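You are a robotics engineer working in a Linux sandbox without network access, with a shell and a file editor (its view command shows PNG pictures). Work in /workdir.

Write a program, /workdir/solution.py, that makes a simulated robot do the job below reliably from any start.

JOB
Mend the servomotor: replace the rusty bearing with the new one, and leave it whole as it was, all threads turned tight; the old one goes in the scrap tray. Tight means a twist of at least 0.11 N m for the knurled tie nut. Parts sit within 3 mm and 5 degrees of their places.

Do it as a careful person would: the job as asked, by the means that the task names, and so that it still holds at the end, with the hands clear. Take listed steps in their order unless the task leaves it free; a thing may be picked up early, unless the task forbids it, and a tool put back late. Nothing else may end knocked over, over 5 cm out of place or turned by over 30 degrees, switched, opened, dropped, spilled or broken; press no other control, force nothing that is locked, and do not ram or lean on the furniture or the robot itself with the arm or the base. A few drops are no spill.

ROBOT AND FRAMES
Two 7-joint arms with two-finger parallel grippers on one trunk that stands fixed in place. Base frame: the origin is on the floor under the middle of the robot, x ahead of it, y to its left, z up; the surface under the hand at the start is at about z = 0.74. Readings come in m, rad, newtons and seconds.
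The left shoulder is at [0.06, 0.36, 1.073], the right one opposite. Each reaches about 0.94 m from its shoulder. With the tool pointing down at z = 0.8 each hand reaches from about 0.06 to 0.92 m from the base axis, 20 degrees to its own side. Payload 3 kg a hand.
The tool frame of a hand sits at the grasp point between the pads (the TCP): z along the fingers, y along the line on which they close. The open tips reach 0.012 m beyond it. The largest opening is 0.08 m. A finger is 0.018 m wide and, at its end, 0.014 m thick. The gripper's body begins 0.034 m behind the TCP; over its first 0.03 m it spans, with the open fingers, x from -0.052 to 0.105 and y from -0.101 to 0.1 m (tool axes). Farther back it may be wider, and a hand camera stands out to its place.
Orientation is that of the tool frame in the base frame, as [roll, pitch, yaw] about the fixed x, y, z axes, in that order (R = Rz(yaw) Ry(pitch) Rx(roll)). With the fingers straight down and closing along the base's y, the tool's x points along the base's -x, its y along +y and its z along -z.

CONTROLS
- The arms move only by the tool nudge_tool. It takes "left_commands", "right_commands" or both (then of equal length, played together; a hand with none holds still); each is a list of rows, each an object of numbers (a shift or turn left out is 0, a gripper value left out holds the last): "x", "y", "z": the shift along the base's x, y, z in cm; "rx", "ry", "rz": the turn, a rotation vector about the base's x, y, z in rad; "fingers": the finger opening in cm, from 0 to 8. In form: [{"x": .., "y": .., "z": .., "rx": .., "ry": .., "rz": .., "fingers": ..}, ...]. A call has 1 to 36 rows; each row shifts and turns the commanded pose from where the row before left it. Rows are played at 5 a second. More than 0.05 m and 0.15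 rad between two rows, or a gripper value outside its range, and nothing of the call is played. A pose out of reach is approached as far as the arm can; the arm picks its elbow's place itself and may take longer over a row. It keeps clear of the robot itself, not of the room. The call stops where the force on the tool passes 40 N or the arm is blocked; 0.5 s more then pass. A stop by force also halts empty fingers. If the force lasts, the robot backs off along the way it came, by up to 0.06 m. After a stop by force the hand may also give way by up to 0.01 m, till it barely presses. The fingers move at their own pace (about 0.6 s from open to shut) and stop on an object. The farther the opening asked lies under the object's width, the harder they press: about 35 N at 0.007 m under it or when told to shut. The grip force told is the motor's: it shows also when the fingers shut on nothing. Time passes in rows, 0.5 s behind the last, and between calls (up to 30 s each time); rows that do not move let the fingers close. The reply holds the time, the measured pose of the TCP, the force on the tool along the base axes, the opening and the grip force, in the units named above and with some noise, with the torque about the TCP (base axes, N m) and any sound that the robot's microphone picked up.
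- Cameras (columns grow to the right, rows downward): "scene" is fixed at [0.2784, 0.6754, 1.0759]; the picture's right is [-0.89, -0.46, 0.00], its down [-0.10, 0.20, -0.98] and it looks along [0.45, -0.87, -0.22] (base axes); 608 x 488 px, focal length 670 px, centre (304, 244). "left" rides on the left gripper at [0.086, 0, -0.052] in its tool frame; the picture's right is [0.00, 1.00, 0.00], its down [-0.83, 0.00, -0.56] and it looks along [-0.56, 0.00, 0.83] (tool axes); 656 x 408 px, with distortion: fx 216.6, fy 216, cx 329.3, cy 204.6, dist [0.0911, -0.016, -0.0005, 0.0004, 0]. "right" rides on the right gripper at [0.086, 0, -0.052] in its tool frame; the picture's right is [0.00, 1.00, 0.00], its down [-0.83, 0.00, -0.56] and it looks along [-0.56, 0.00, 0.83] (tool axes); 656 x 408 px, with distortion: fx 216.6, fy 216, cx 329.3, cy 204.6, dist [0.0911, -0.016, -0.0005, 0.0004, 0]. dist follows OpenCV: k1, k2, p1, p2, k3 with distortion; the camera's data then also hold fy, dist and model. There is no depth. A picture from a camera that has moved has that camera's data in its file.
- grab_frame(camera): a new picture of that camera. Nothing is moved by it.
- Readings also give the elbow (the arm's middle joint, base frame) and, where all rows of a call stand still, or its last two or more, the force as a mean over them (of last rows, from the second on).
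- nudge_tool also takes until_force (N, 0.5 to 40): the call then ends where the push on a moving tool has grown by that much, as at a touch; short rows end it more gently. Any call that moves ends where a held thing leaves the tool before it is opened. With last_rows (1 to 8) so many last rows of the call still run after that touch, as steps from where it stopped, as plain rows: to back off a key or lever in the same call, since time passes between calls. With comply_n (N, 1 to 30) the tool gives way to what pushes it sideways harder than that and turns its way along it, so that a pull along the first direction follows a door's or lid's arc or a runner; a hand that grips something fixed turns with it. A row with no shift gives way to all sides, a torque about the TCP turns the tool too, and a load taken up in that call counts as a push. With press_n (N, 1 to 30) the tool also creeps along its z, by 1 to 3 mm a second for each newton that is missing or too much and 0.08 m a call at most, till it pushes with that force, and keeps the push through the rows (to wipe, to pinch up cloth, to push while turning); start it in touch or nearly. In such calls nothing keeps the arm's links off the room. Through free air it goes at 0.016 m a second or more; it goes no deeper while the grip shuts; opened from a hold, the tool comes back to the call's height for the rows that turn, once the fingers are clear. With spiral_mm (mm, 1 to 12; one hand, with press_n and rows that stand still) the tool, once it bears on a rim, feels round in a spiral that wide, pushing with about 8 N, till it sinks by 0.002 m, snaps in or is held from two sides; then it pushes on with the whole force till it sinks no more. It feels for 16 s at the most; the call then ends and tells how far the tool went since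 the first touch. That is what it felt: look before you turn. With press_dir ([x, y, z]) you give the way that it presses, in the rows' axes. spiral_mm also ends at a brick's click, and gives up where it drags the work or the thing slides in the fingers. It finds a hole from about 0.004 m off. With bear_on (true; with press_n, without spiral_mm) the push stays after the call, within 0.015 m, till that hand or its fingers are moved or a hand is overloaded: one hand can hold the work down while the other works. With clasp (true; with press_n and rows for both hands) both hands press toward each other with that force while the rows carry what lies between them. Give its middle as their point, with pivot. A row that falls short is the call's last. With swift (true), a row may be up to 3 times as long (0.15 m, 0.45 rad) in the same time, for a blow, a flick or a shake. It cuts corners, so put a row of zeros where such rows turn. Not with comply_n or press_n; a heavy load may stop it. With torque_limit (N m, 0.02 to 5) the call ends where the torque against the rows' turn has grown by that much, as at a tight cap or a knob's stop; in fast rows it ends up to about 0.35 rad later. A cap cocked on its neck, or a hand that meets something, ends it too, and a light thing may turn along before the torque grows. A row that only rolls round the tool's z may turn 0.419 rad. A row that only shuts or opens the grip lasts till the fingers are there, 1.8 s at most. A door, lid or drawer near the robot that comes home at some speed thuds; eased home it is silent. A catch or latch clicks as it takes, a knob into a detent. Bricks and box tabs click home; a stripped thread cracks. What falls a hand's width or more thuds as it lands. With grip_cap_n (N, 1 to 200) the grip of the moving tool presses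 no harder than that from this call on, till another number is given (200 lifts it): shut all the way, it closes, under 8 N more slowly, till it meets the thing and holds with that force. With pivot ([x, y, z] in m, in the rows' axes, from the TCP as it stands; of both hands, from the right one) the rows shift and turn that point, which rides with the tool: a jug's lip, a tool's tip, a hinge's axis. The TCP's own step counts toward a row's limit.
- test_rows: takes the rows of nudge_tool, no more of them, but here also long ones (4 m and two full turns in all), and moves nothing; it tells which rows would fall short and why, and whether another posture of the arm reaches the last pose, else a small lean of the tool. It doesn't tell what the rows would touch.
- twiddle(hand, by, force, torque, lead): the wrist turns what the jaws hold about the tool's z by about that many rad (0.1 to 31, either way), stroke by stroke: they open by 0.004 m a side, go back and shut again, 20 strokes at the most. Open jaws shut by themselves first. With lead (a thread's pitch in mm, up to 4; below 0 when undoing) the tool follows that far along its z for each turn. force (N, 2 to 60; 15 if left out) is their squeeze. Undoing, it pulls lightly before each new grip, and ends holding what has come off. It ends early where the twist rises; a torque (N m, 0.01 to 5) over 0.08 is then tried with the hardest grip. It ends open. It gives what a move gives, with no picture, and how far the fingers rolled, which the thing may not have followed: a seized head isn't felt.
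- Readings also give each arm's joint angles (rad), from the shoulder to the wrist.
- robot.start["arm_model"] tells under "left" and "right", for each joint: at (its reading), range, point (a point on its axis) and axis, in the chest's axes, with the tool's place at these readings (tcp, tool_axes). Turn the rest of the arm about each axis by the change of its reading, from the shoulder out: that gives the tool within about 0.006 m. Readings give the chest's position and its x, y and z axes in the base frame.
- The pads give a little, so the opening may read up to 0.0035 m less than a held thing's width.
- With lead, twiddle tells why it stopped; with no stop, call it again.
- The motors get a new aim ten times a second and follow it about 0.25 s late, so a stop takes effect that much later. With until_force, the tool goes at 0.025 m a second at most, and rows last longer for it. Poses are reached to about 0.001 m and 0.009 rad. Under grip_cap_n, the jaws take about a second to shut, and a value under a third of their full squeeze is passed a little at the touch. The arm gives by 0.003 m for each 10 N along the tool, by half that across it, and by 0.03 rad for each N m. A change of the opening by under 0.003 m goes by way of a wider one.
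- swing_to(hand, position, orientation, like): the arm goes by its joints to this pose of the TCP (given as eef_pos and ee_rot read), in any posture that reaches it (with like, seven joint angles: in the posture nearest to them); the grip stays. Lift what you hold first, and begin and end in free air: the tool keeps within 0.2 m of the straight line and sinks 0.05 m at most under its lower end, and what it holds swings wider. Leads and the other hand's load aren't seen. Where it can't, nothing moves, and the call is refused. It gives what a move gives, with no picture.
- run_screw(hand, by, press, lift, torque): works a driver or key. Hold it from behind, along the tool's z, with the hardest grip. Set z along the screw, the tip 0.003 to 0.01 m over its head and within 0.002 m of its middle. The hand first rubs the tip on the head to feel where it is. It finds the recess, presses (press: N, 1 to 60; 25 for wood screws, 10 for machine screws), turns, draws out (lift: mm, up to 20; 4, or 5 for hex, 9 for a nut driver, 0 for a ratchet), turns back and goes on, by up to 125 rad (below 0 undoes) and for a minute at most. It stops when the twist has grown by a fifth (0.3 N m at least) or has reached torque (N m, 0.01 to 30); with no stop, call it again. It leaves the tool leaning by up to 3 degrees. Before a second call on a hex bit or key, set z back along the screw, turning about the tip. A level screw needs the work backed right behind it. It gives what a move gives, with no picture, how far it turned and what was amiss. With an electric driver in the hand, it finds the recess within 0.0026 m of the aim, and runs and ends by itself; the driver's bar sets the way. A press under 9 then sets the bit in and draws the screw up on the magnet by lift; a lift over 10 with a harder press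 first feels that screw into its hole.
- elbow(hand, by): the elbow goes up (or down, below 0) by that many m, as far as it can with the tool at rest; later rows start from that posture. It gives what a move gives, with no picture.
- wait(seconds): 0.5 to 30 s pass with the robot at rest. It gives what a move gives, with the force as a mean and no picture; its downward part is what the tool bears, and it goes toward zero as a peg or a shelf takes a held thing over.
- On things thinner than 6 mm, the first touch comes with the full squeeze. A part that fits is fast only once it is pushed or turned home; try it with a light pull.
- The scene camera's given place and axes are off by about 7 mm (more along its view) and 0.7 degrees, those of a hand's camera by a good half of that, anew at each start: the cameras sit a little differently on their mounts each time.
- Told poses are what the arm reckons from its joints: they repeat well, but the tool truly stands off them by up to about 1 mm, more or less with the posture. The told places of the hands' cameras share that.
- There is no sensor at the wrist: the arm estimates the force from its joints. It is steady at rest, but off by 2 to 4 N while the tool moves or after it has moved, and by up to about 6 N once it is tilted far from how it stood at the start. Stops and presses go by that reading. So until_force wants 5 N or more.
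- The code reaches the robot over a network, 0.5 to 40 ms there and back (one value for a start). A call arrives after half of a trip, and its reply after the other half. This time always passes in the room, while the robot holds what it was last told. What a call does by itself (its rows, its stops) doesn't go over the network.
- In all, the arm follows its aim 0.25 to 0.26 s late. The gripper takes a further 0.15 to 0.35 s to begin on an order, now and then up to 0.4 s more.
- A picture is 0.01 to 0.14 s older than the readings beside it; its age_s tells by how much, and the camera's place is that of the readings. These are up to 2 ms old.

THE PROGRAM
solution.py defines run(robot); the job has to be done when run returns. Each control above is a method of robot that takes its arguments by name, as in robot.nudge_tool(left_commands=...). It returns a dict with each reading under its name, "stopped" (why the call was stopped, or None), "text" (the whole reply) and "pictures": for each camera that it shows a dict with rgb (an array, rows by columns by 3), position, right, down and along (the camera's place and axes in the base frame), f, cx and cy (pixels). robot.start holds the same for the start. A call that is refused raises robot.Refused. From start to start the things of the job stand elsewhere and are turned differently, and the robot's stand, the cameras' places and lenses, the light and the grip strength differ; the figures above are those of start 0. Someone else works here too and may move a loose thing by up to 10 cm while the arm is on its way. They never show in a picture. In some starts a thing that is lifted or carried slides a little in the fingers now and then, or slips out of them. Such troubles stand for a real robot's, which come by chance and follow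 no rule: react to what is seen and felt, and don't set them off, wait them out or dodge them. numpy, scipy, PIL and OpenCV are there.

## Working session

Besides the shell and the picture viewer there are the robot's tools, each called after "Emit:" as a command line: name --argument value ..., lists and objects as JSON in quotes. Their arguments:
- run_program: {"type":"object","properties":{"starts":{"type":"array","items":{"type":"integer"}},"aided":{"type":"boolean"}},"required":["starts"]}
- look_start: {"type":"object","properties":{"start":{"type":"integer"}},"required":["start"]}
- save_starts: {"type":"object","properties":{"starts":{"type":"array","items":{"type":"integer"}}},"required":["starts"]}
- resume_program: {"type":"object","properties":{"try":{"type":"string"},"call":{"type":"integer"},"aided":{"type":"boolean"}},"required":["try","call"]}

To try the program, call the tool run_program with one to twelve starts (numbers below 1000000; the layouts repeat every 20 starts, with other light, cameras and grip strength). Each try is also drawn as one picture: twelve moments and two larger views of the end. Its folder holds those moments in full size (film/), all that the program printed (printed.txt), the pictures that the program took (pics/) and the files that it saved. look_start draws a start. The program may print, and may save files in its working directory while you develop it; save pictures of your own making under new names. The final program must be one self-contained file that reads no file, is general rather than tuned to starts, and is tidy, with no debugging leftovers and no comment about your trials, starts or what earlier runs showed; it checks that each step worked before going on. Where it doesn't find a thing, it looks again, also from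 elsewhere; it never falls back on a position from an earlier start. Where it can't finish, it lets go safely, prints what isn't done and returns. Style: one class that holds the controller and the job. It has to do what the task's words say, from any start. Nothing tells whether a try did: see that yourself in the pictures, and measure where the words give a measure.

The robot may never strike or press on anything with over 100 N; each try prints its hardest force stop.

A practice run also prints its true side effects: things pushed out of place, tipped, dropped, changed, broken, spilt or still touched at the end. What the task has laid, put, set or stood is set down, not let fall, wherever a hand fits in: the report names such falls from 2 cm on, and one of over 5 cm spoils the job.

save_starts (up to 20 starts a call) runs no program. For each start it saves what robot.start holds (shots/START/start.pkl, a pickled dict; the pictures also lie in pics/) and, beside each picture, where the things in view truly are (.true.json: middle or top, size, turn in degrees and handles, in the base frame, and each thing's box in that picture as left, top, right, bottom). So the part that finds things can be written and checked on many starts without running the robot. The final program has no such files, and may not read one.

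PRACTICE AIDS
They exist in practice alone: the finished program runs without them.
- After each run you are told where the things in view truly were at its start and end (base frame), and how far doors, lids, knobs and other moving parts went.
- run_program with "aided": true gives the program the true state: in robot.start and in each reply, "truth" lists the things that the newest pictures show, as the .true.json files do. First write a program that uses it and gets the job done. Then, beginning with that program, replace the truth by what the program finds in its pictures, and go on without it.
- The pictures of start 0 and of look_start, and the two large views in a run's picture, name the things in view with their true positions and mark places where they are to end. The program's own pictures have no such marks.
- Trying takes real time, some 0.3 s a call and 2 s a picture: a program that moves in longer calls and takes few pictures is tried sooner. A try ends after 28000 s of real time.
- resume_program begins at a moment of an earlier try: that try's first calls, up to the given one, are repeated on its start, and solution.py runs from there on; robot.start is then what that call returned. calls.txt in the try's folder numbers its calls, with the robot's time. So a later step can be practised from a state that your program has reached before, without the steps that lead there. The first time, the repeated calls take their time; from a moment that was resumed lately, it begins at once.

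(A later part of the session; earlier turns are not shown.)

```bash
cd /workdir; wc -l dev/p1.py dev/p2.py dev/p3.py dev/debug.py dev/drops.py; cat dev/p1.py
```

```text
  547 dev/p1.py
  296 dev/p2.py
  364 dev/p3.py
   75 dev/debug.py
   35 dev/drops.py
 1317 total
"""Replaces the rusty bearing of the servomotor, guided by the hand cameras and by touch.

Poses are 4 x 4 matrices in the base frame. Every thing is a list of upright rounded boxes in mm, given as
(x, y, half length, half width, corner radius, bottom, top); a box without height is a mark on a face.
The edges of these boxes are fitted to the pictures, and the same boxes tell where the fingers have room.
"""
import itertools
import math

import cv2
import numpy as np
from scipy.spatial.transform import Rotation

MM = 0.001
UP = np.array([0.0, 0.0, 1.0])


def disc(radius, bottom, top=None, x=0.0, y=0.0):
    return x, y, radius, radius, radius, bottom, bottom if top is None else top


def placed(position, turn=(0.0, 0.0, 0.0)):
    pose = np.eye(4)
    pose[:3, :3], pose[:3, 3] = Rotation.from_euler('xyz', turn).as_matrix(), position
    return pose


def turned(vector):
    return Rotation.from_rotvec(vector).as_matrix()


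def hand_pose(position, yaw, pitch):
    """The tool points down; a positive pitch raises the side of the camera."""
    return placed(position, (0, math.pi + pitch, yaw))


def shifted(pose, shift):
    return placed(shift) @ pose


def to_world(pose, points):
    return points @ pose[:3, :3].T + pose[:3, 3]


def to_local(pose, points):
    return (points - pose[:3, 3]) @ pose[:3, :3]


def heading(pose):
    return math.atan2(-pose[0, 1], pose[1, 1])


def tilt(pose):
    return math.acos(np.clip(pose[2, 2], -1, 1))


def wrap(angle, middle=0.0, period=2 * math.pi):
    return middle + (angle - middle + period / 2) % period - period / 2


def best(matches):
    """Of pairs of a pose and a score, the one that scores highest."""
    return max(matches, key=lambda match: match[1], default=(None, 0.0))


def apart(pose, other):
    """The distance between two poses, seen from above."""
    return math.dist(pose[:2, 3], other[:2, 3])


def circle(count):
    angle = np.arange(count) * 2 * math.pi / count
    return np.c_[np.cos(angle), np.sin(angle)]


def grid(radius, step, heights=(0.0,)):
    ticks = step * np.arange(-round(radius / step), round(radius / step) + 1)
    return np.array([(x, y, z) for x in ticks for y in ticks for z in heights if math.hypot(x, y) < 1.05 * radius])


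OVER = placed(0, (math.pi, 0, 0))
STUDS = ((-23.5, 23.5), (23.5, -23.5))
NUT = [disc(8.4, -3.5, 9.5), disc(5, -9.5, -3.5), disc(2.4, 9.5), disc(2.4, -9.5)]
SHAPES = {
    'stand': [(0, 0, 70.5, 55.5, 0.5, 0, 14.5), (0, 0, 29, 29, 3, 14.5, 28.5), (0, 0, 28.8, 28.8, 3, 28.5, 62),
              disc(20, 62), disc(6, 62, 66), disc(4, 66, 87.5), disc(3.2, 87.5, 102), disc(2.3, 103),
              *(disc(2.5, 62, 90, x, y) for x, y in STUDS)],
    'board': [(0, 0, 110, 110, 0.5, 0, 9), disc(10, 9, 21, -70, 70), disc(4, 21, 21, -70, 70),
              *(disc(6, 9, 15, x, -60) for x in (-70, 0, 70)), *(disc(3.8, 15, 21, x, -60) for x in (-70, 0, 70)),
              *(disc(2.2, 9, 14, x, y) for x, y in ((70, -4), (0, 0), (-70, 0)))],
    'tray': [(0, 0, 52, 42, 0.5, 0, 4), *((x, 0, 1.5, 45, 0.2, 0, 24) for x in (-53.5, 53.5)),
             *((0, y, 55, 1.5, 0.2, 0, 24) for y in (-43.5, 43.5))],
    'pulley': [disc(10, -9, 9), disc(10, -3), disc(3.2, 9), disc(3.2, -9)],
    'first nut': NUT,
    'second nut': NUT,
    'cap': [(0, 0, 29, 29, 3, -10, 10), disc(16.6, 10, 11.5), disc(5.2, 11.5),
            *(disc(2.6, z, z, x, y) for x in (-23.5, 23.5) for y in (-23.5, 23.5) for z in (-10, 10)), disc(11.2, -10)],
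    'spacer': [disc(8, -3, 3), disc(4.2, 3), disc(4.2, -3)],
    'rusty bearing': [disc(11, -3.5, 3.5), disc(4.1, 3.5), disc(4.1, -3.5)],
    'new bearing': [disc(11, -3.5, 3.5), *(disc(r, z) for r in (4.1, 6.2, 9) for z in (-3.5, 3.5))],
}
FURNITURE = ('stand', 'board', 'tray')
NUTS = ('first nut', 'second nut')
RINGS = ('spacer', 'rusty bearing', 'new bearing')

# The middle of each part on the whole motor, in mm in the frame of the stand.
SEATS = {'rusty bearing': (0, 0, 69.5), 'new bearing': (0, 0, 69.5), 'spacer': (0, 0, 76), 'cap': (0, 0, 72),
         'first nut': (*STUDS[0], 91.5), 'second nut': (*STUDS[1], 91.5), 'pulley': (0, 0, 97)}

# Colours as the logarithms of red over green, blue over green and brightness, relative to the green mat.
MAT, WOOD, RED, STEEL = (0, 0, 0), (0.39, -0.21, -0.1), (1.2, 0.03, -0.45), (0.25, 0.08, 0)
BRASS, RUST, BLUE = (0.42, -0.58, -0.3), (0.6, -0.1, -1.0), (0.1, 0.3, -0.2)
COLOURS = {'stand': [STEEL], 'board': [WOOD], 'tray': [RED], 'pulley': [RED], 'first nut': [BRASS],
           'second nut': [BRASS], 'cap': [STEEL], 'spacer': [STEEL], 'rusty bearing': [RUST],
           'new bearing': [BLUE, STEEL]}

# For each part in mm: how high over its middle the tool grips it, and the width that the fingers then read.
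GRIPS = {'pulley': (6, 19), 'first nut': (7.5, 16), 'second nut': (7.5, 16), 'cap': (6, 57.7), 'spacer': (10.2, 14.6),
         'rusty bearing': (6.5, 20.5), 'new bearing': (6, 20.5)}

# Places on the board, in mm in its frame: the middle of the new bearing on its peg, and where the parts are laid.
SPARE = (70, -60, 18.5)
PARKING = {'pulley': (35, -30), 'first nut': (-35, -25), 'second nut': (-35, 30), 'cap': (45, 55), 'spacer': (0, -90)}

TIPS = 0.012             # from the tool's point to the finger tips
SHAFT_TOP, STUD_TOP, MOTOR_TOP = 0.103, 0.090, 0.106
THREAD = 0.005           # from a loose nut on its stud down to the cap
THREAD_TURN = 43.0       # radians over that way
HIGH, LOW = 0.145, 0.065  # height of the tool over the table on its ways, at the motor and away from it
WRIST = (-3.23, 1.66)    # range of the last joint, less a margin
EASY = [0, 0, 0, 2.2, 0, 1.0, 0]  # joint angles with the elbow up and the shoulder untwisted
REACH = 0.79             # from a shoulder, seen from above
LEAN, STEEP = 0.58, 0.9  # most pitch for setting down, and the pitch for gripping a part that has fallen over
UPRIGHT = 0.25           # most tilt of a part in the hand that is made up for on the motor
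TRIES = 5

# How far a part is expected to be off a guess in x, y, z and about these axes, lying level or in any way.
LEVEL, FREE = (0.002, 0.002, 0, 0, 0, 0.1), (0.002, 0.002, 0.002, 0.1, 0.1, 0.1)


class MotorRepair:
    def __init__(self, robot):
        self.robot, self.state = robot, robot.start
        self.table = 0.74
        self.mount = {'left': np.zeros(6), 'right': np.zeros(6)}
        self.mat = {}
        self.poses = {}
        self.fitted = {'rusty bearing', 'spacer', 'cap', 'pulley', *NUTS}
        self.lost = {}
        self.held, self.grasp = None, np.eye(4)
        self.bumps = []
        self.undone = dict.fromkeys(NUTS, 0.0)
        self.aim = {}
        for self.hand in ('right', 'left'):
            self.resync()

    # ---- Readings and the model of the work place

    @property
    def side(self):
        return 1 if self.hand == 'left' else -1

    def read(self, key):
        return self.state[f'{self.hand}_{key}']

    def tool(self):
        return placed(self.read('eef_pos'), self.read('ee_rot'))

    def seat(self, name):
        return self.poses['stand'] @ placed(np.array(SEATS[name]) * MM)

    def where(self, name):
        if name == self.held:
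            return self.tool() @ self.grasp
        return self.seat(name) if name in self.fitted else self.poses[name]

    def shape(self, name):
        """The boxes of a thing; those of the stand include the parts that are on the motor."""
        boxes = list(SHAPES[name])
        for part in sorted(self.fitted) if name == 'stand' else ():
            u, v, w = SEATS[part]
            boxes += [(x + u, y + v, a, b, r, bottom + w, top + w) for x, y, a, b, r, bottom, top in SHAPES[part]]
        return boxes

    def things(self, *without):
        """Shape and pose of all that is known to stand on the table."""
        return [(self.shape(name), pose) for name, pose in self.poses.items() if name not in without]

    @staticmethod
    def extent(name):
        """Radius of a part, and the height of its middle over its foot."""
        return SHAPES[name][0][2] * MM, -min(box[5] for box in SHAPES[name]) * MM

    @staticmethod
    def clearance(points, things):
        """The distance from each point to the nearest box, below zero inside of one."""
        nearest = np.full(points.shape[:-1], 1.0)
        for boxes, pose in things:
            u, v, w = np.moveaxis(to_local(pose, points) / MM, -1, 0)
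            for x, y, a, b, r, bottom, top in boxes:
                if top > bottom:
                    du, dv = abs(u - x) - a + r, abs(v - y) - b + r
                    side = np.hypot(du.clip(0), dv.clip(0)) + np.maximum(du, dv).clip(None, 0) - r
                    over = np.maximum(bottom - w, w - top)
                    gap = np.hypot(side.clip(0), over.clip(0)) + np.maximum(side, over).clip(None, 0)
                    nearest = np.minimum(nearest, gap * MM)
        return nearest

    def back(self):
        """How far ahead the furniture reaches; behind that there may be tall things."""
        return max(self.poses[name][0, 3] + SHAPES[name][0][2] * MM for name in FURNITURE if name in self.poses) + 0.03

    def safe_level(self, places, pitch):
        """The least height of the tool over these places: clear of all things, and low so that nothing falls far."""
        level = np.full(len(places), self.table + LOW)
        for name, pose in self.poses.items():
            top = pose[2, 3] + (MOTOR_TOP if name == 'stand' else 0 if name in FURNITURE else self.extent(name)[0])
            gap = np.linalg.norm(places[:, :2] - pose[:2, 3], axis=1) - 0.09 - 0.1 * (abs(pitch) > 0.1)
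            level = np.maximum(level, top + HIGH - MOTOR_TOP - 0.6 * gap.clip(0))
        return level + 0.04 * max(0.0, -pitch)

    def floor(self, points):
        """The height of the broad face that a thing lies on at each of these places."""
        heights = np.full(points.shape[:-1], self.table)
        for name in FURNITURE:
            u, v, _ = np.moveaxis(to_local(self.poses[name], points) / MM, -1, 0)
            for x, y, a, b, _, _, top in self.shape(name):
                if min(a, b) > 25:
                    heights = np.maximum(heights, self.table + top * MM * (abs(u - x) < a) * (abs(v - y) < b))
        return heights

    # ---- Pictures

    def make_view(self, picture):
        image = cv2.GaussianBlur(picture['rgb'].astype(np.float32), (0, 0), 0.8)
        red, green, blue = np.moveaxis(np.log(image + 8), -1, 0)
        colour = np.dstack([red - green, blue - green, np.log(image.mean(2) + 8)])
        if self.hand not in self.mat:
            greenish = (colour[..., 0] < -0.08) & (colour[..., 1] < 0.05)
            self.mat[self.hand] = np.median(colour[greenish | ~greenish.any()], 0)
        half = self.read('grip_width') / 2 / MM
        fingers = [(0, side * (half + b - 1), a, b, 0, bottom, top) for side in (-1, 1)
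                   for a, b, bottom, top in ((10, 9, -12, 13), (13, 15, -45, -8))]
        blockers = [(fingers, self.tool())] + ([(SHAPES[self.held], self.where(self.held))] if self.held else [])
        return {'hand': self.hand, 'image': image, 'colour': colour - self.mat[self.hand], 'blockers': blockers,
                'eye': np.array(picture['position']), 'axes': np.array([picture[k] for k in ('right', 'down', 'along')]),
                'focal': np.array([picture['f'], picture.get('fy', picture['f'])]),
                'centre': np.array([picture['cx'], picture['cy']]), 'dist': picture.get('dist', [0.0] * 5)}

    def camera(self, view, mount=None):
        """Place and axes of the camera, corrected by the way it sits on its mount."""
        mount = self.mount[view['hand']] if mount is None else mount
        return view['eye'] + mount[:3] @ view['axes'], turned(-mount[3:]) @ view['axes']

    def project(self, view, points, mount=None):
        eye, axes = self.camera(view, mount)
        ray = (points - eye) @ axes.T
        depth = np.maximum(ray[..., 2], MM)
        x, y = np.clip(ray[..., 0] / depth, -1.8, 1.8), np.clip(ray[..., 1] / depth, -1.2, 1.2)
        k1, k2, p1, p2, k3 = view['dist']
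        r2 = x * x + y * y
        gain = 1 + r2 * (k1 + r2 * (k2 + r2 * k3))
        bent = np.stack([x * gain + 2 * p1 * x * y + p2 * (r2 + 2 * x * x),
                         y * gain + 2 * p2 * x * y + p1 * (r2 + 2 * y * y)], -1)
        return view['centre'] + view['focal'] * bent

    def visible(self, view, points, things):
        """Which points lie in the picture and are hidden neither by these things nor by the hand."""
        pixels = self.project(view, points)
        seen = np.all((pixels > 3) & (pixels < np.array(view['image'].shape[1::-1]) - 4), 1)
        sides = circle(24)
        normals = np.r_[np.c_[sides, np.zeros(24)], [UP, -UP]]
        eye = self.camera(view)[0]
        for boxes, pose in [*things, *view['blockers']]:
            start, end = to_local(pose, points) / MM, to_local(pose, eye) / MM
            height, rate = start @ normals.T, (end - start) @ normals.T + 1e-9
            for x, y, a, b, r, bottom, top in boxes:
                if top > bottom:
                    limit = np.r_[sides @ (x, y) + abs(sides) @ (a - r, b - r) + r, top, -bottom] - 0.2
                    crossing = (limit - height) / rate
                    seen &= np.where(rate < 0, crossing, 0).max(1) >= np.where(rate > 0, crossing, 1).min(1)
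        return seen

    def outline(self, view, boxes, pose, others):
        """Visible points on the edges of a shape: in its own frame, in the picture, and the edges' normals there."""
        eye = to_local(pose, self.camera(view)[0]) / MM
        points, tangents = [], []
        for x, y, a, b, r, bottom, top in boxes:
            if a == r:
                rim = r * circle(int(12 + 3 * r))
                along = rim[:, ::-1] * (-1, 1) / r
            else:
                u, v = (np.linspace(r + 1 - half, half - r - 1, int(half / 2))[:, None] for half in (a, b))
                rim = np.concatenate([np.r_[u * (1, 0) + (0, s * b), v * (0, 1) + (s * a, 0)] for s in (-1, 1)])
                along = np.tile(np.repeat(np.eye(2), (len(u), len(v)), 0), (2, 1))
            for z in sorted({bottom, top}):
                points.append(np.c_[rim + (x, y), np.full(len(rim), z)])
                tangents.append(np.c_[along, np.zeros(len(rim))])
            distance = math.hypot(eye[0] - x, eye[1] - y)
            if a == r and top - bottom > 3 and distance > 1.5 * r:
                z = np.arange(bottom + 1, top, 2.0)[:, None]
                for side in (-1, 1):
                    angle = math.atan2(eye[1] - y, eye[0] - x) + side * math.acos(r / distance)
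                    points.append(z * UP + (x + r * math.cos(angle), y + r * math.sin(angle), 0))
                    tangents.append(0 * z + UP)
        points, tangents = np.concatenate(points) * MM, np.concatenate(tangents)
        seen = self.visible(view, to_world(pose, points), [(boxes, pose), *others])
< truncated lines 315-325 >
..., None, ::-1] * (1, -1)).astype(np.float32)
        profile = np.mean([cv2.remap(view['image'], line + k * aside, None, cv2.INTER_LINEAR,
                                     borderMode=cv2.BORDER_REPLICATE) for k in (-1, 0, 1)], 0)
        slope = np.linalg.norm(profile[:, 2:] - profile[:, :-2], axis=2) / (profile.mean((1, 2))[:, None] + 30)
        before, peak, after = slope[:, :-2], slope[:, 1:-1], slope[:, 2:]
        merit = np.sqrt(peak) * (peak > before) * (peak >= after) * np.exp(-(steps[2:-2] / reach) ** 2)
        best = np.arange(len(pixels)), merit.argmax(1)
        fraction = np.clip((after - before)[best] / ((2 * peak - before - after)[best] + 1e-6), -1, 1)
        shift = steps[2:-2][best[1]] + 0.25 * fraction
        return pixels + normals * shift[:, None], (merit[best] > 0) * np.clip((peak[best] - 0.025) / 0.08, 0, 1)

    def fit(self, views, boxes, start, spread, others=(), axes=np.eye(3), reaches=(4, 3, 2, 2)):
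        """Draws a shape onto the edges in the pictures. Returns its pose and the share of its edges that were met.

        spread tells how far it is expected to shift along and turn about the axes; six more numbers free the
        mount of the camera in the same way.
        """
        hand, mount = views[0]['hand'], self.mount[views[0]['hand']]
        spread = np.r_[spread, np.zeros(12 - len(spread))]
        free = (np.eye(12) * spread)[spread > 0]

        def moved(amount):
            change, pose = amount @ free, start.copy()
            pose[:3, 3] += axes @ change[:3]
            pose[:3, :3] = turned(axes @ change[3:6]) @ start[:3, :3]
            return pose, mount + change[6:]

        def misses(amount):
            pose, new_mount = moved(amount)
            return np.concatenate([np.sum((self.project(view, to_world(pose, points), new_mount) - edges) * normals, 1)
                                   for view, points, normals, edges, _ in matches])

        amount = np.zeros(len(free))
        for reach in reaches:
            matches = []
            for view in views:
                points, pixels, normals = self.outline(view, boxes, moved(amount)[0], others)
                if len(points) > 8:
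                    matches.append((view, points, normals, *self.nearest_edges(view, pixels, normals, reach)))
            if not matches:
                return start, 0.0
            strength, miss = np.concatenate([match[4] for match in matches]), misses(amount)
            slopes = np.array([(misses(amount + 1e-3 * e) - miss) / 1e-3 for e in np.eye(len(free))]).T
            for _ in range(6):
                weighted = slopes.T * strength / (1 + (4 * miss / reach) ** 2) ** 2
                step = -np.linalg.solve(weighted @ slopes + np.eye(len(free)), weighted @ miss + amount)
                amount, miss = amount + step, miss + slopes @ step
            self.mount[hand] = moved(amount)[1]
        return moved(amount)[0], np.sum(strength * np.exp(-(miss / 0.9) ** 2)) / (len(miss) + 10 * len(views))

    @staticmethod
    def edge_maps(view):
        """How strong an edge each pixel lies on, for eight directions."""
        if 'edges' not in view:
            image = cv2.GaussianBlur(view['image'], (0, 0), 0.7)
            level = cv2.blur(image.mean(2), (7, 7)) + 30
            dx, dy = (cv2.Sobel(image, cv2.CV_32F, *order, scale=0.125) for order in ((1, 0), (0, 1)))
            slopes = [np.linalg.norm(dx * math.cos(angle) + dy * math.sin(angle), axis=2) / level
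                      for angle in np.arange(8) * math.pi / 8]
            edges = [1 - 0.06 / (0.06 + (slopes[i] - slopes[i - 4]).clip(0)) for i in range(8)]
            view['edges'] = np.array([cv2.GaussianBlur(e, (0, 0), 0.6) - 0.7 * cv2.blur(e, (11, 11)) for e in edges])
        return view['edges']

    def scan(self, views, boxes, pose, shifts, others=()):
        """Tries a shape at each of the shifts. Returns the pose that lies best on edges, and its score."""
        score = np.zeros(len(shifts))
        for view in views:
            maps = self.edge_maps(view)
            points, _, normals = self.outline(view, boxes, pose, others)
            keep = slice(None, None, 1 + len(points) // 200)
            pixels = self.project(view, to_world(pose, points[keep]) + shifts[:, None])
            pixels = np.clip(np.rint(pixels), 0, np.array(maps.shape[:0:-1]) - 1).astype(int)
            direction = np.rint(np.arctan2(normals[keep, 1], normals[keep, 0]) * 8 / math.pi).astype(int) % 8
            score += maps[direction, pixels[..., 1], pixels[..., 0]].sum(1) / (len(direction) + 10)
        return shifted(pose, shifts[score.argmax()]), score.max()

    @staticmethod
    def likeness(view, name, pixels):
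        """From 0 where these pixels show mat, wood or tray to 1 where they show the thing's colour."""
        colour = cv2.remap(view['colour'], pixels.astype(np.float32), None, cv2.INTER_LINEAR)
        grounds = [ground for ground in (MAT, WOOD, RED) if ground not in COLOURS[name]]
        own, other = (np.min([np.linalg.norm((colour - c) * (1, 1, 0.2), axis=-1) for c in choice], 0)
                      for choice in (COLOURS[name], grounds))
        return 1 / (1 + (own / (other + 1e-6)) ** 2)

    def patches(self, view, name, radius, height):
        """Points at this height where the picture shows a patch of the thing's colour and size, the best first."""
        step, eye = radius / 5, self.camera(view)[0]
        reach = min(0.7, 40 * radius)
        x, y = np.meshgrid(np.arange(max(0.25, eye[0] - reach), min(0.92, eye[0] + reach), step),
                           np.arange(max(-0.6, eye[1] - reach), min(0.65, eye[1] + reach), step))
        points = np.dstack([x, y, 0 * x + height])
        alike = self.likeness(view, name, self.project(view, points))
        contrast = cv2.GaussianBlur(alike, (0, 0), 3) - cv2.GaussianBlur(alike, (0, 0), 7)
        peaks = (contrast == cv2.dilate(contrast, np.ones((9, 9)))) & (contrast > 0.03)
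        points = points[peaks][np.argsort(-contrast[peaks])]
        return points[self.visible(view, points, [])]

    def tint(self, view, name, pose):
        """How well a part's place has its colour, and how well the ring around that place has."""
        points, pixels, _ = self.outline(view, SHAPES[name][:1], pose, self.things(name))
        if len(points) < 10:
            return 0.0, 0.0
        middle = self.project(view, pose[:3, 3])
        ring = middle + 1.3 * np.linalg.norm(pixels - middle, axis=1).max() * circle(24)
        inside = self.project(view, to_world(pose, 0.75 * points))
        return self.likeness(view, name, inside[None]).mean(), self.likeness(view, name, ring[None]).mean()

    def on_mat(self, view, point, radius):
        """Whether the picture shows mostly mat round a point, which it does not round things in print."""
        ring = np.c_[circle(24) * radius + point[:2], np.full(24, self.table)]
        colour = cv2.remap(view['colour'], self.project(view, ring[None]).astype(np.float32), None, cv2.INTER_LINEAR)
        return np.mean(np.linalg.norm(colour * (1, 1, 0.1), axis=-1) < 0.12) > 0.55

    def spot_furniture(self, view, name):
        """The best match for the stand, the board or the tray anywhere in a picture."""
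        radius, height, turns = {'stand': (0.035, 0.06, np.arange(0, 180, 6)), 'board': (0.11, 0.009, np.arange(0, 360, 4)),
                                 'tray': (0.05, 0.014, np.arange(0, 180, 6))}[name]
        boxes, trials = self.shape(name), []
        for x, y, _ in self.patches(view, name, radius, self.table + height)[:3]:
            trials += [self.scan([view], boxes, placed((x, y, self.table), (0, 0, turn)), grid(0.03, 0.0025))
                       for turn in np.radians(turns)]
        trials.sort(key=lambda trial: -trial[1])
        fits = [self.fit([view], boxes, pose, (0.005, 0.005, 0.003, 0, 0, 0.05)) for pose, _ in trials[:8]]
        return max(fits, key=lambda fit: fit[1], default=(None, 0.0))

    def calibrate(self, views, pose):
        """Finds the camera's offset on its mount together with the stand, from views of the motor from all round."""
        boxes, seen = self.shape('stand'), []
        for view in views:
            rough = self.scan([view], boxes, pose, grid(0.016, MM, (-0.006, -0.002, 0.002, 0.006)))[0]
            seen.append(self.fit([view], boxes, rough, (0.005, 0.005, 0.005, 0, 0, 0.05))[0])
        effects = np.concatenate([np.c_[np.eye(3)[:, :2], -view['axes'].T] for view in views])
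        solved = np.linalg.lstsq(effects, np.concatenate([p[:3, 3] - UP * self.table for p in seen]), rcond=None)[0]
        self.mount[self.hand] = self.mount[self.hand] + np.r_[solved[2:], 0, 0, 0]
        pose = placed((*solved[:2], self.table), (0, 0, heading(seen[0])))
        return self.fit(views, boxes, pose, (0.003, 0.003, 0, 0, 0, 0.03, *[0.004] * 3, *[0.01] * 3), reaches=(4, 3, 2, 2, 2))

    def grounded(self, view, point, height):
        """The place on the line of sight through a point that is this high over the face beneath it."""
        eye = self.camera(view)[0]
        levels = np.arange(min(0.1, eye[2] - self.table - 0.03), -MM, -0.5 * MM) + self.table
        line = eye + np.outer((eye[2] - levels - height) / (eye[2] - point[2]), point - eye)
        floors = self.floor(line)
        first = np.argmax(floors > levels - 0.25 * MM)
        return np.r_[line[first, :2], floors[first] + height]

    def postures(self, name):
        """The ways a part can lie on a level face: its turn, and the height of its middle."""
        radius, height = self.extent(name)
        rolls, ways = ((0,), 180) if name in RINGS else ((0, math.pi), 360)
        twists = np.radians(range(0, 90, 10)) if name == 'cap' else (0,)
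        return ([((roll, 0, twist), height) for roll in rolls for twist in twists]
                + [((math.pi / 2, 0, turn), radius) for turn in np.radians(range(0, ways, 15))])

    def match(self, views, name, pose, spread, **options):
        """Fits a thing near a pose. Returns the pose and how sure it is that the thing is there."""
        pose, quality = self.fit(views, self.shape(name), pose, spread, self.things(name), **options)
        if name in FURNITURE:
            return pose, quality
        return pose, math.sqrt(quality * max(self.tint(view, name, pose)[0] for view in views))

    def spot_part(self, view, name, near):
        """The matches for a loose part anywhere in a picture and in any posture, the best first."""
        radius, found, others = self.extent(name)[0], [], self.things(name)
        points = self.patches(view, name, radius, self.table + 0.015)[:40]
        points = points[np.argsort(np.arange(len(points)) + 60 * np.linalg.norm(points[:, :2] - near[:2], axis=1))]
        points = [point for point in points if self.clearance(self.grounded(view, point, 0.008), others) > MM
                  and (point[0] < self.back() - 0.03 or self.on_mat(view, point, 2.2 * radius))]
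        for point in points[:8]:
            trials = [(*self.scan([view], SHAPES[name], placed(self.grounded(view, point, height), turn),
                                  grid(0.8 * radius, MM), others), height) for turn, height in self.postures(name)]
            fits = []
            for pose, _, height in sorted(trials, key=lambda trial: -trial[1])[:4]:
                pose[:3, 3] = self.grounded(view, pose[:3, 3], height)
                fits.append(self.match([view], name, pose, (0.002, 0.002, 0, 0, 0, 0.1)))
            pose, score = max(fits, key=lambda fit: fit[1])
            if self.clearance(pose[:3, 3], others) > MM and self.visible(view, pose[None, :3, 3], others)[0]:
                found.append((pose, score - 0.3 * self.tint(view, name, pose)[1]))
        return sorted(found, key=lambda fit: -fit[1])

    def spot_leaning(self, views, name, pose):
        """The best match near a pose for a part that leans on something, either way up."""
        radius, trials = self.extent(name)[0], []
        shifts = grid(0.6 * radius, radius / 8, radius * np.arange(-2, 7) / 8)
        starts = [np.eye(3)] if name in RINGS else [pose[:3, :3], (pose @ OVER)[:3, :3]]
        angles = np.arange(0.25, 1.3 if name in RINGS else 0.6, 0.25)
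        for start, angle, way in itertools.product(starts, angles, np.radians(range(0, 360, 30))):
            leaning = placed(pose[:3, 3])
            leaning[:3, :3] = turned((angle * math.cos(way), angle * math.sin(way), 0)) @ start
            trials.append(self.scan(views, SHAPES[name], leaning, shifts, self.things(name)))
        trials.sort(key=lambda trial: -trial[1])
        reaches = (12, 9, 6, 4, 3, 2) if name == 'cap' else (5, 4, 3, 2, 2)
        return best(self.match(views, name, trial, FREE, reaches=reaches) for trial, _ in trials[:14])

    def spot_on_motor(self, view, name):
        """The match for a part that has fallen back onto its shaft or stud, at any height."""
        seat = self.seat(name)
        raised = self.scan([view], SHAPES[name], seat, np.outer(np.arange(3, 30, 0.5) * MM, UP), self.things(name))[0]
        return max(((pose, self.match([view], name, pose, (0.0003, 0.0003, 0.0003))[1]) for pose in (seat, raised)),
                   key=lambda match: match[1])

    def teeth_up(self, view, pose):
        """The pulley's pose, turned over if need be so that its toothed end is on top of its smooth hub."""
        eye = to_local(pose, self.camera(view)[0])
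        angle = math.atan2(eye[1], eye[0]) + np.linspace(-0.7, 0.7, 30)
        roughness = []
        for end in (1, -1):
            points = np.array([np.c_[10 * np.cos(angle), 10 * np.sin(angle), 0 * angle + end * z] for z in (4, 5, 6)])
            pixels = self.project(view, to_world(pose, points * MM)).astype(np.float32)
            brightness = cv2.remap(view['colour'], pixels, None, cv2.INTER_LINEAR)[..., 2].mean(0)
            roughness.append(np.abs(np.diff(brightness, 2)).mean())
        return pose if roughness[0] > roughness[1] else pose @ OVER

    def see_grasp(self, view):
        """Measures how the held part sits between the pads; it can slide along them and turn about their axis."""
        boxes, tool = SHAPES[self.held], self.tool()
        bare = {**view, 'blockers': view['blockers'][:1]}
        slides = np.outer(np.arange(-3, 10, 0.5) * MM, tool[:3, 2])
        fits = []
        for turn in (0, -0.1, 0.1, -0.2, 0.2, -0.35, 0.35):
            grasp = placed(self.grasp[:3, 3], (0, turn, 0))
            grasp[:3, :3] = grasp[:3, :3] @ self.grasp[:3, :3]
            start = self.scan([bare], boxes, tool @ grasp, slides)[0]
            pose, quality = self.fit([bare], boxes, start, (0, 0, 0.001, 0, 0.02, 0), axes=tool[:3, :3], reaches=(3, 2, 2))
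            fits.append((pose, quality - 0.15 * math.sqrt(abs(turn))))
        pose, quality = max(fits, key=lambda fit: fit[1])
        if quality > 0.25:
            self.grasp = np.linalg.inv(tool) @ pose
            view['blockers'][1] = boxes, pose
```

```bash
cd /workdir; cat dev/p2.py
```

```text
    # ---- Moving a hand

    def call(self, control, **arguments):
        """Runs one control of the robot and notices when the held part is gone."""
        self.state = getattr(self.robot, control)(**arguments)
        name = self.held
        if name and self.read('grip_width') < GRIPS[name][1] * MM - 0.005:
            self.lose(name)
            self.resync()
            raise RuntimeError(f'the {name} slipped out of the fingers')

    def lose(self, name):
        """Notes that a part is no longer where the model has it."""
        self.lost[name], self.held = self.where(name), None
        self.fitted.discard(name)
        self.poses.pop(name, None)

    def resync(self):
        """Takes the measured pose for the commanded one, with the yaw counted the way the wrist is wound."""
        tool = self.tool()
        self.aim[self.hand] = {'position': tool[:3, 3], 'axes': tool[:3, :3], 'pitch': math.atan2(tool[2, 0], -tool[2, 2]),
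                               'yaw': wrap(heading(tool), self.side * (self.read('joint angles')[6] - 1.2))}

    def trim(self):
        """Lets the next move make up for what the hand at rest is off its aim."""
        aim = self.aim[self.hand]
        error = self.tool()[:3, 3] - aim['position']
        aim['position'] = aim['position'] + error * (1.0 if np.linalg.norm(error) > 0.0015 else 0.5)

    def rows_to(self, position, yaw, pitch, pace, hop):
        """The rows that lead from the commanded pose to a new one, which becomes the commanded one."""
        aim = self.aim[self.hand]
        shift, turn, nod, axes = position - aim['position'], yaw - aim['yaw'], pitch - aim['pitch'], aim['axes']
        skew = Rotation.from_matrix(axes @ hand_pose(0, aim['yaw'], aim['pitch'])[:3, :3].T).as_rotvec()
        only_rolls = np.abs([*shift[:2], *skew, pitch, nod]).max() < 1e-6 and abs(shift[2]) < 0.004
        angle = math.hypot(turn, nod) + np.linalg.norm(skew)
        count = max(1, math.ceil(np.linalg.norm(shift) / pace), math.ceil(angle / (0.41 if only_rolls else 0.14)))
        remains = np.linspace(1, 0, count + 1)
        path = position - np.outer(remains, shift)
        if hop:
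            level = np.maximum(self.safe_level(path, aim['pitch']), self.safe_level(path, pitch))
            path[1:-1, 2] = np.maximum(path[:, 2], level)[1:-1]
        rows = []
        for left, step in zip(remains[1:], np.diff(path, axis=0)):
            before, axes = axes, turned(skew * left) @ hand_pose(0, yaw - turn * left, pitch - nod * left)[:3, :3]
            numbers = [*(100 * step), *Rotation.from_matrix(axes @ before.T).as_rotvec()]
            rows.append(dict(zip(('x', 'y', 'z', 'rx', 'ry', 'rz'), map(float, numbers))))
        self.aim[self.hand] = {'position': position, 'axes': axes, 'pitch': pitch, 'yaw': yaw}
        return rows

    def move(self, position=None, yaw=None, pitch=None, pace=0.038, rest=0, hop=False, **options):
        """Moves in a line, or hops over what is in the way. Returns False where a touch that was asked for ended it."""
        aim, tool = self.aim[self.hand], self.tool()
        position = aim['position'] if position is None else np.array(position, float)
        yaw, pitch = aim['yaw'] if yaw is None else yaw, aim['pitch'] if pitch is None else pitch
        if Rotation.from_matrix(tool[:3, :3] @ aim['axes'].T).magnitude() > 0.02:
            self.resync()
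        elif np.linalg.norm(tool[:3, 3] - aim['position']) > 0.002:
            aim['position'] = tool[:3, 3]
        rows = self.rows_to(position, yaw, pitch, pace, hop) + [{'z': 0}] * rest
        for first in range(0, len(rows), 36):
            self.call('nudge_tool', **{f'{self.hand}_commands': rows[first:first + 36]}, **options)
            if self.state['stopped'] and not options:
                self.resync()
                raise RuntimeError(f'the {self.hand} hand was stopped on its way')
            if self.state['stopped'] or 'press_n' in options:
                self.aim[self.hand]['position'] = np.r_[position[:2], self.read('eef_pos')[2]]
            if self.state['stopped']:
                return False
        return True

    def height(self, z, **options):
        return self.move(np.r_[self.aim[self.hand]['position'][:2], z], **options)

    def grip(self, opening, force=200):
        self.call('nudge_tool', **{f'{self.hand}_commands': [{'fingers': 100 * opening}]}, grip_cap_n=force)
        return self.read('grip_width')

    def rise(self, pitch=0.0, pace=0.038):
        """Goes straight up until the hand is clear of everything on the table, also with this pitch."""
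        aim = self.aim[self.hand]
        level = max(self.safe_level(aim['position'][None], lean)[0] for lean in (pitch, aim['pitch']))
        if aim['position'][2] < level - 0.002:
            self.height(level, pace=pace)

    def travel(self, position, yaw, pitch=0.0):
        """Goes to a pose on a way that is clear of everything on the table."""
        aim = self.aim[self.hand]
        sideways = math.dist(aim['position'][:2], position[:2]) > 0.005
        if sideways or math.hypot(yaw - aim['yaw'], pitch - aim['pitch']) > 0.05:
            level = max(self.safe_level(position[None], lean)[0] for lean in (pitch, aim['pitch']))
            self.rise(pitch)
            self.move((*position[:2], max(level, position[2])), yaw, pitch, hop=True)
        self.move(position, yaw, pitch, rest=2)
        if np.linalg.norm(self.tool()[:3, 3] - position) > 0.01:
            raise RuntimeError(f'the {self.hand} hand does not reach that far')

    def twisted(self):
        """Whether the shoulder has been wound round, as a far lean of the hand can leave it."""
        return abs(self.read('joint angles')[2]) > 1.0

    def withdraw(self):
        """Takes the hand up and aside, and unwinds the arm there."""
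        twisted, position = self.twisted(), np.array([0.47, 0.4 * self.side, self.table + 0.27])
        self.travel(position, 0.0)
        if twisted and not self.held:
            self.call('swing_to', hand=self.hand, position=position.tolist(), orientation=[0, math.pi, 0], like=EASY)
            self.resync()

    def reaches(self, hand, position):
        return math.hypot(position[0] - 0.06, position[1] - (0.36 if hand == 'left' else -0.36)) < REACH

    def use_hand(self, position, wanted):
        """Changes to the wanted hand if it reaches the position, else to the other; the idle one moves aside."""
        other = 'left' if wanted == 'right' else 'right'
        hand = other if self.reaches(other, position) and not self.reaches(wanted, position) else wanted
        if hand != self.hand or self.twisted():
            self.withdraw()
            self.hand = hand

    def wrist_span(self):
        """The lowest and the highest yaw that the wrist can roll to where it is."""
        zero = self.aim[self.hand]['yaw'] - self.side * self.read('joint angles')[6]
        return sorted(zero + self.side * limit for limit in WRIST)

    def look(self):
        picture = self.robot.grab_frame(camera=self.hand)['pictures'][self.hand]
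        self.trim()
        return self.make_view(picture)

    # ---- Finding things

    def survey(self, name):
        """Searches for the stand, the board or the tray from high up; what lay on it is taken to have gone along."""
        for x, y in ((0.5, 0.05), (0.5, 0.28), (0.5, -0.12), (0.62, 0.05), (0.4, 0.1)):
            self.travel(np.array([x, self.side * y, self.table + 0.3]), 0.0)
            pose, quality = self.spot_furniture(self.look(), name)
            if quality > 0.42:
                pose[2, 3] = self.table
                for part in set(self.poses) - set(FURNITURE) if name in self.poses else ():
                    if self.lies_on(part, name):
                        self.poses[part] = pose @ np.linalg.inv(self.poses[name]) @ self.poses[part]
                if name == 'stand' and name in self.poses and abs(wrap(heading(pose) - heading(self.poses[name]))) > math.pi / 2:
                    pose = pose @ placed((0, 0, 0), (0, 0, math.pi))
                self.poses[name] = pose
                return
        raise RuntimeError(f'the {name} is nowhere to be seen')

    def lies_on(self, name, furniture):
        return np.all(np.abs(to_local(self.poses[furniture], self.poses[name][:3, 3])[:2]) < np.array(SHAPES[furniture][0][2:4]) * MM)

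    def track(self, view, name):
        """Measures a piece of furniture anew. Returns whether it still stands where it stood."""
        old = self.poses[name]
        pose, quality = self.match([view], name, old, (0.002, 0.002, 0, 0, 0, 0.02))
        if quality < 0.45:
            start = self.scan([view], self.shape(name), old, grid(0.012, MM), self.things(name))[0]
            pose, quality = max((pose, quality), self.match([view], name, start, (0.002, 0.002, 0, 0, 0, 0.04)), key=lambda fit: fit[1])
        if quality < 0.3:
            self.survey(name)
            return False
        self.poses[name] = pose
        return np.linalg.norm(pose[:3, 3] - old[:3, 3]) < 0.004

    def learn_camera(self):
        """Looks at the whole motor from all round, to learn how the camera of this hand sits."""
        views = []
        for height, yaw in ((0.19, 0.0), (0.135, 1.0), (0.135, -0.5), (0.135, -2.0), (0.18, -3.0)):
            self.move(self.poses['stand'][:3, 3] + UP * height, self.side * yaw, 0.0, rest=2)
            views.append(self.look())
        pose, quality = self.calibrate(views, self.poses['stand'])
        if quality < 0.5:
            self.mount[self.hand] = np.zeros(6)
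            raise RuntimeError('the motor is not seen clearly')
        self.poses['stand'] = pose
        return views

    def touch_pulley(self, force):
        """Puts the shut finger tips on the pulley and returns the height of its top."""
        top = self.poses['stand'][:3, 3] + UP * MOTOR_TOP
        self.travel(top + UP * (TIPS + 0.022), 0.0)
        self.grip(0)
        touched = not self.height(top[2] + TIPS - 0.012, pace=0.002, until_force=force)
        height = self.read('eef_pos')[2] - TIPS - 0.0006
        self.height(self.table + HIGH)
        self.grip(0.08)
        if not touched:
            raise RuntimeError('the pulley is not felt')
        return height

    def set_up(self):
        """Finds the furniture, and brings both cameras and the table's height in line with the arms."""
        self.hand = 'right'
        self.withdraw()
        self.hand = 'left'
        self.grip(0.08)
        self.survey('stand')
        views = self.learn_camera()
        self.table = self.touch_pulley(6) - MOTOR_TOP
        self.poses['stand'] = self.calibrate(views, placed((*self.poses['stand'][:2, 3], self.table), (0, 0, heading(self.poses['stand']))))[0]
        for name in ('board', 'tray'):
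            self.survey(name)
        self.poses['new bearing'] = self.poses['board'] @ placed(np.array(SPARE) * MM)
        self.withdraw()
        self.hand = 'right'
        self.grip(0.08)
        self.learn_camera()

    def hover(self, name, pose, across=False):
        """Goes over a part, turned for gripping it or across that, and takes a picture."""
        position, yaw, _, opening = self.plan_grip(name, pose)
        beside_motor = apart(pose, self.poses['stand']) < 0.16
        position[2] = max(position[2] + 0.035, self.table + beside_motor * (MOTOR_TOP + TIPS + 0.005))
        if across:
            yaw = min((self.crowding(name, position, yaw + turn, 0, opening) + abs(yaw + turn + self.side) / 4
                       - 1.5 * abs(turn), yaw + turn) for turn in (-1.6, -0.8, 0.8, 1.6))[1]
        if abs(self.read('grip_width') - opening) > 0.003:
            self.grip(opening)
        self.travel(position, yaw)
        return self.look()

    def find(self, name):
        """Ends with a hand over the part and returns its pose."""
        wanted = 'right' if name == 'rusty bearing' else 'left'
        if name in self.fitted:
            self.use_hand(self.seat(name)[:3, 3], wanted)
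            if not self.track(self.hover(name, self.seat(name)), 'stand'):
                raise RuntimeError('the stand has been moved')
            return self.seat(name)
        if name in self.poses:
            pose = self.poses[name]
            self.use_hand(pose[:3, 3], wanted)
            view = self.hover(name, pose)
            start = self.scan([view], SHAPES[name], pose, grid(0.004, 0.0005), self.things(name))[0]
            seen, score = self.match([view], name, start, (0.002, 0.002, 0, 0, 0, 0.05))
            if score > 0.6:
                self.poses[name] = seen
                return seen
            self.lose(name)
        return self.search(name, wanted)

    def examine(self, name, pose):
        """Looks at a likely match from two sides close by. Returns the pose that suits both pictures, and its score."""
        views, guesses = [], [pose]
        for across in (True, False):
            views.append(self.hover(name, pose, across))
            matches = self.spot_part(views[-1], name, guesses[0][:3, 3]) + [self.spot_on_motor(views[-1], name)]
            guesses += [guess for guess, _ in matches if apart(guess, guesses[0]) < 0.02]
            pose, score = best(self.match(views, name, guess, LEVEL if across else FREE) for guess in guesses)
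            if score < 0.3:
                return pose, score
        leaning, leaning_score = self.spot_leaning(views, name, pose)
        pose, score = best([(pose, score), (leaning, leaning_score - 0.07)])
        if name == 'pulley':
            pose = self.teeth_up(views[0], pose)
        elif name == 'cap':
            quarters = round((heading(self.lost[name]) - heading(pose)) / (math.pi / 2))
            pose = pose @ placed(0, (0, 0, quarters * math.pi / 2))
        elif name in RINGS and pose[:3, 2] @ (-0.4, 0, 1) < 0:
            pose = pose @ OVER
        return pose, score

    def sightings(self, name, wanted):
        """Yields the matches for a lost part, view by view, from where it was last seen outward."""
        last = self.lost[name]
        if last[2, 3] < self.table + 0.04:
            yield [(last, 1.0)]
        first = np.array([min(last[0, 3], self.back() - 0.05), last[1, 3]])
        stations = [np.array([x, y]) for x in (0.48, 0.66) for y in (-0.4, -0.22, -0.05, 0.12, 0.29, 0.46)]
        stations.sort(key=lambda station: math.dist(station, first))
        for station, yaw in [(first, 0.0), (first, -1.6), *((station, 0.0) for station in stations),
                             *((station, -1.6) for station in stations[:5])]:
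            self.use_hand(station, wanted)
            self.travel(np.r_[station, self.table + 0.17], self.side * yaw)
            self.grip(0.08)
            view = self.look()
            matches = self.spot_part(view, name, last[:3, 3])[:3] + [self.spot_on_motor(view, name)]
            yield sorted(matches, key=lambda match: -match[1])

    def search(self, name, wanted):
        """Adds up what speaks for each place, and examines those where the part is likely to be."""
        clues = []
        for matches in self.sightings(name, wanted):
            clues += [(guess, score - 0.3) for guess, score in matches if score > 0.3]
            for guess, _ in matches:
                weight = sum(share for place, share in clues if apart(place, guess) < 0.015)
                if weight > 0.25 and any(self.reaches(hand, guess[:3, 3]) for hand in self.mount):
                    self.use_hand(guess[:3, 3], wanted)
                    pose, score = self.examine(name, guess)
                    if score > 0.57:
                        self.poses[name] = pose
                        del self.lost[name]
                        return pose
                    clues.append((guess, -weight - 0.3))
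        raise RuntimeError(f'the {name} is nowhere to be seen')
```

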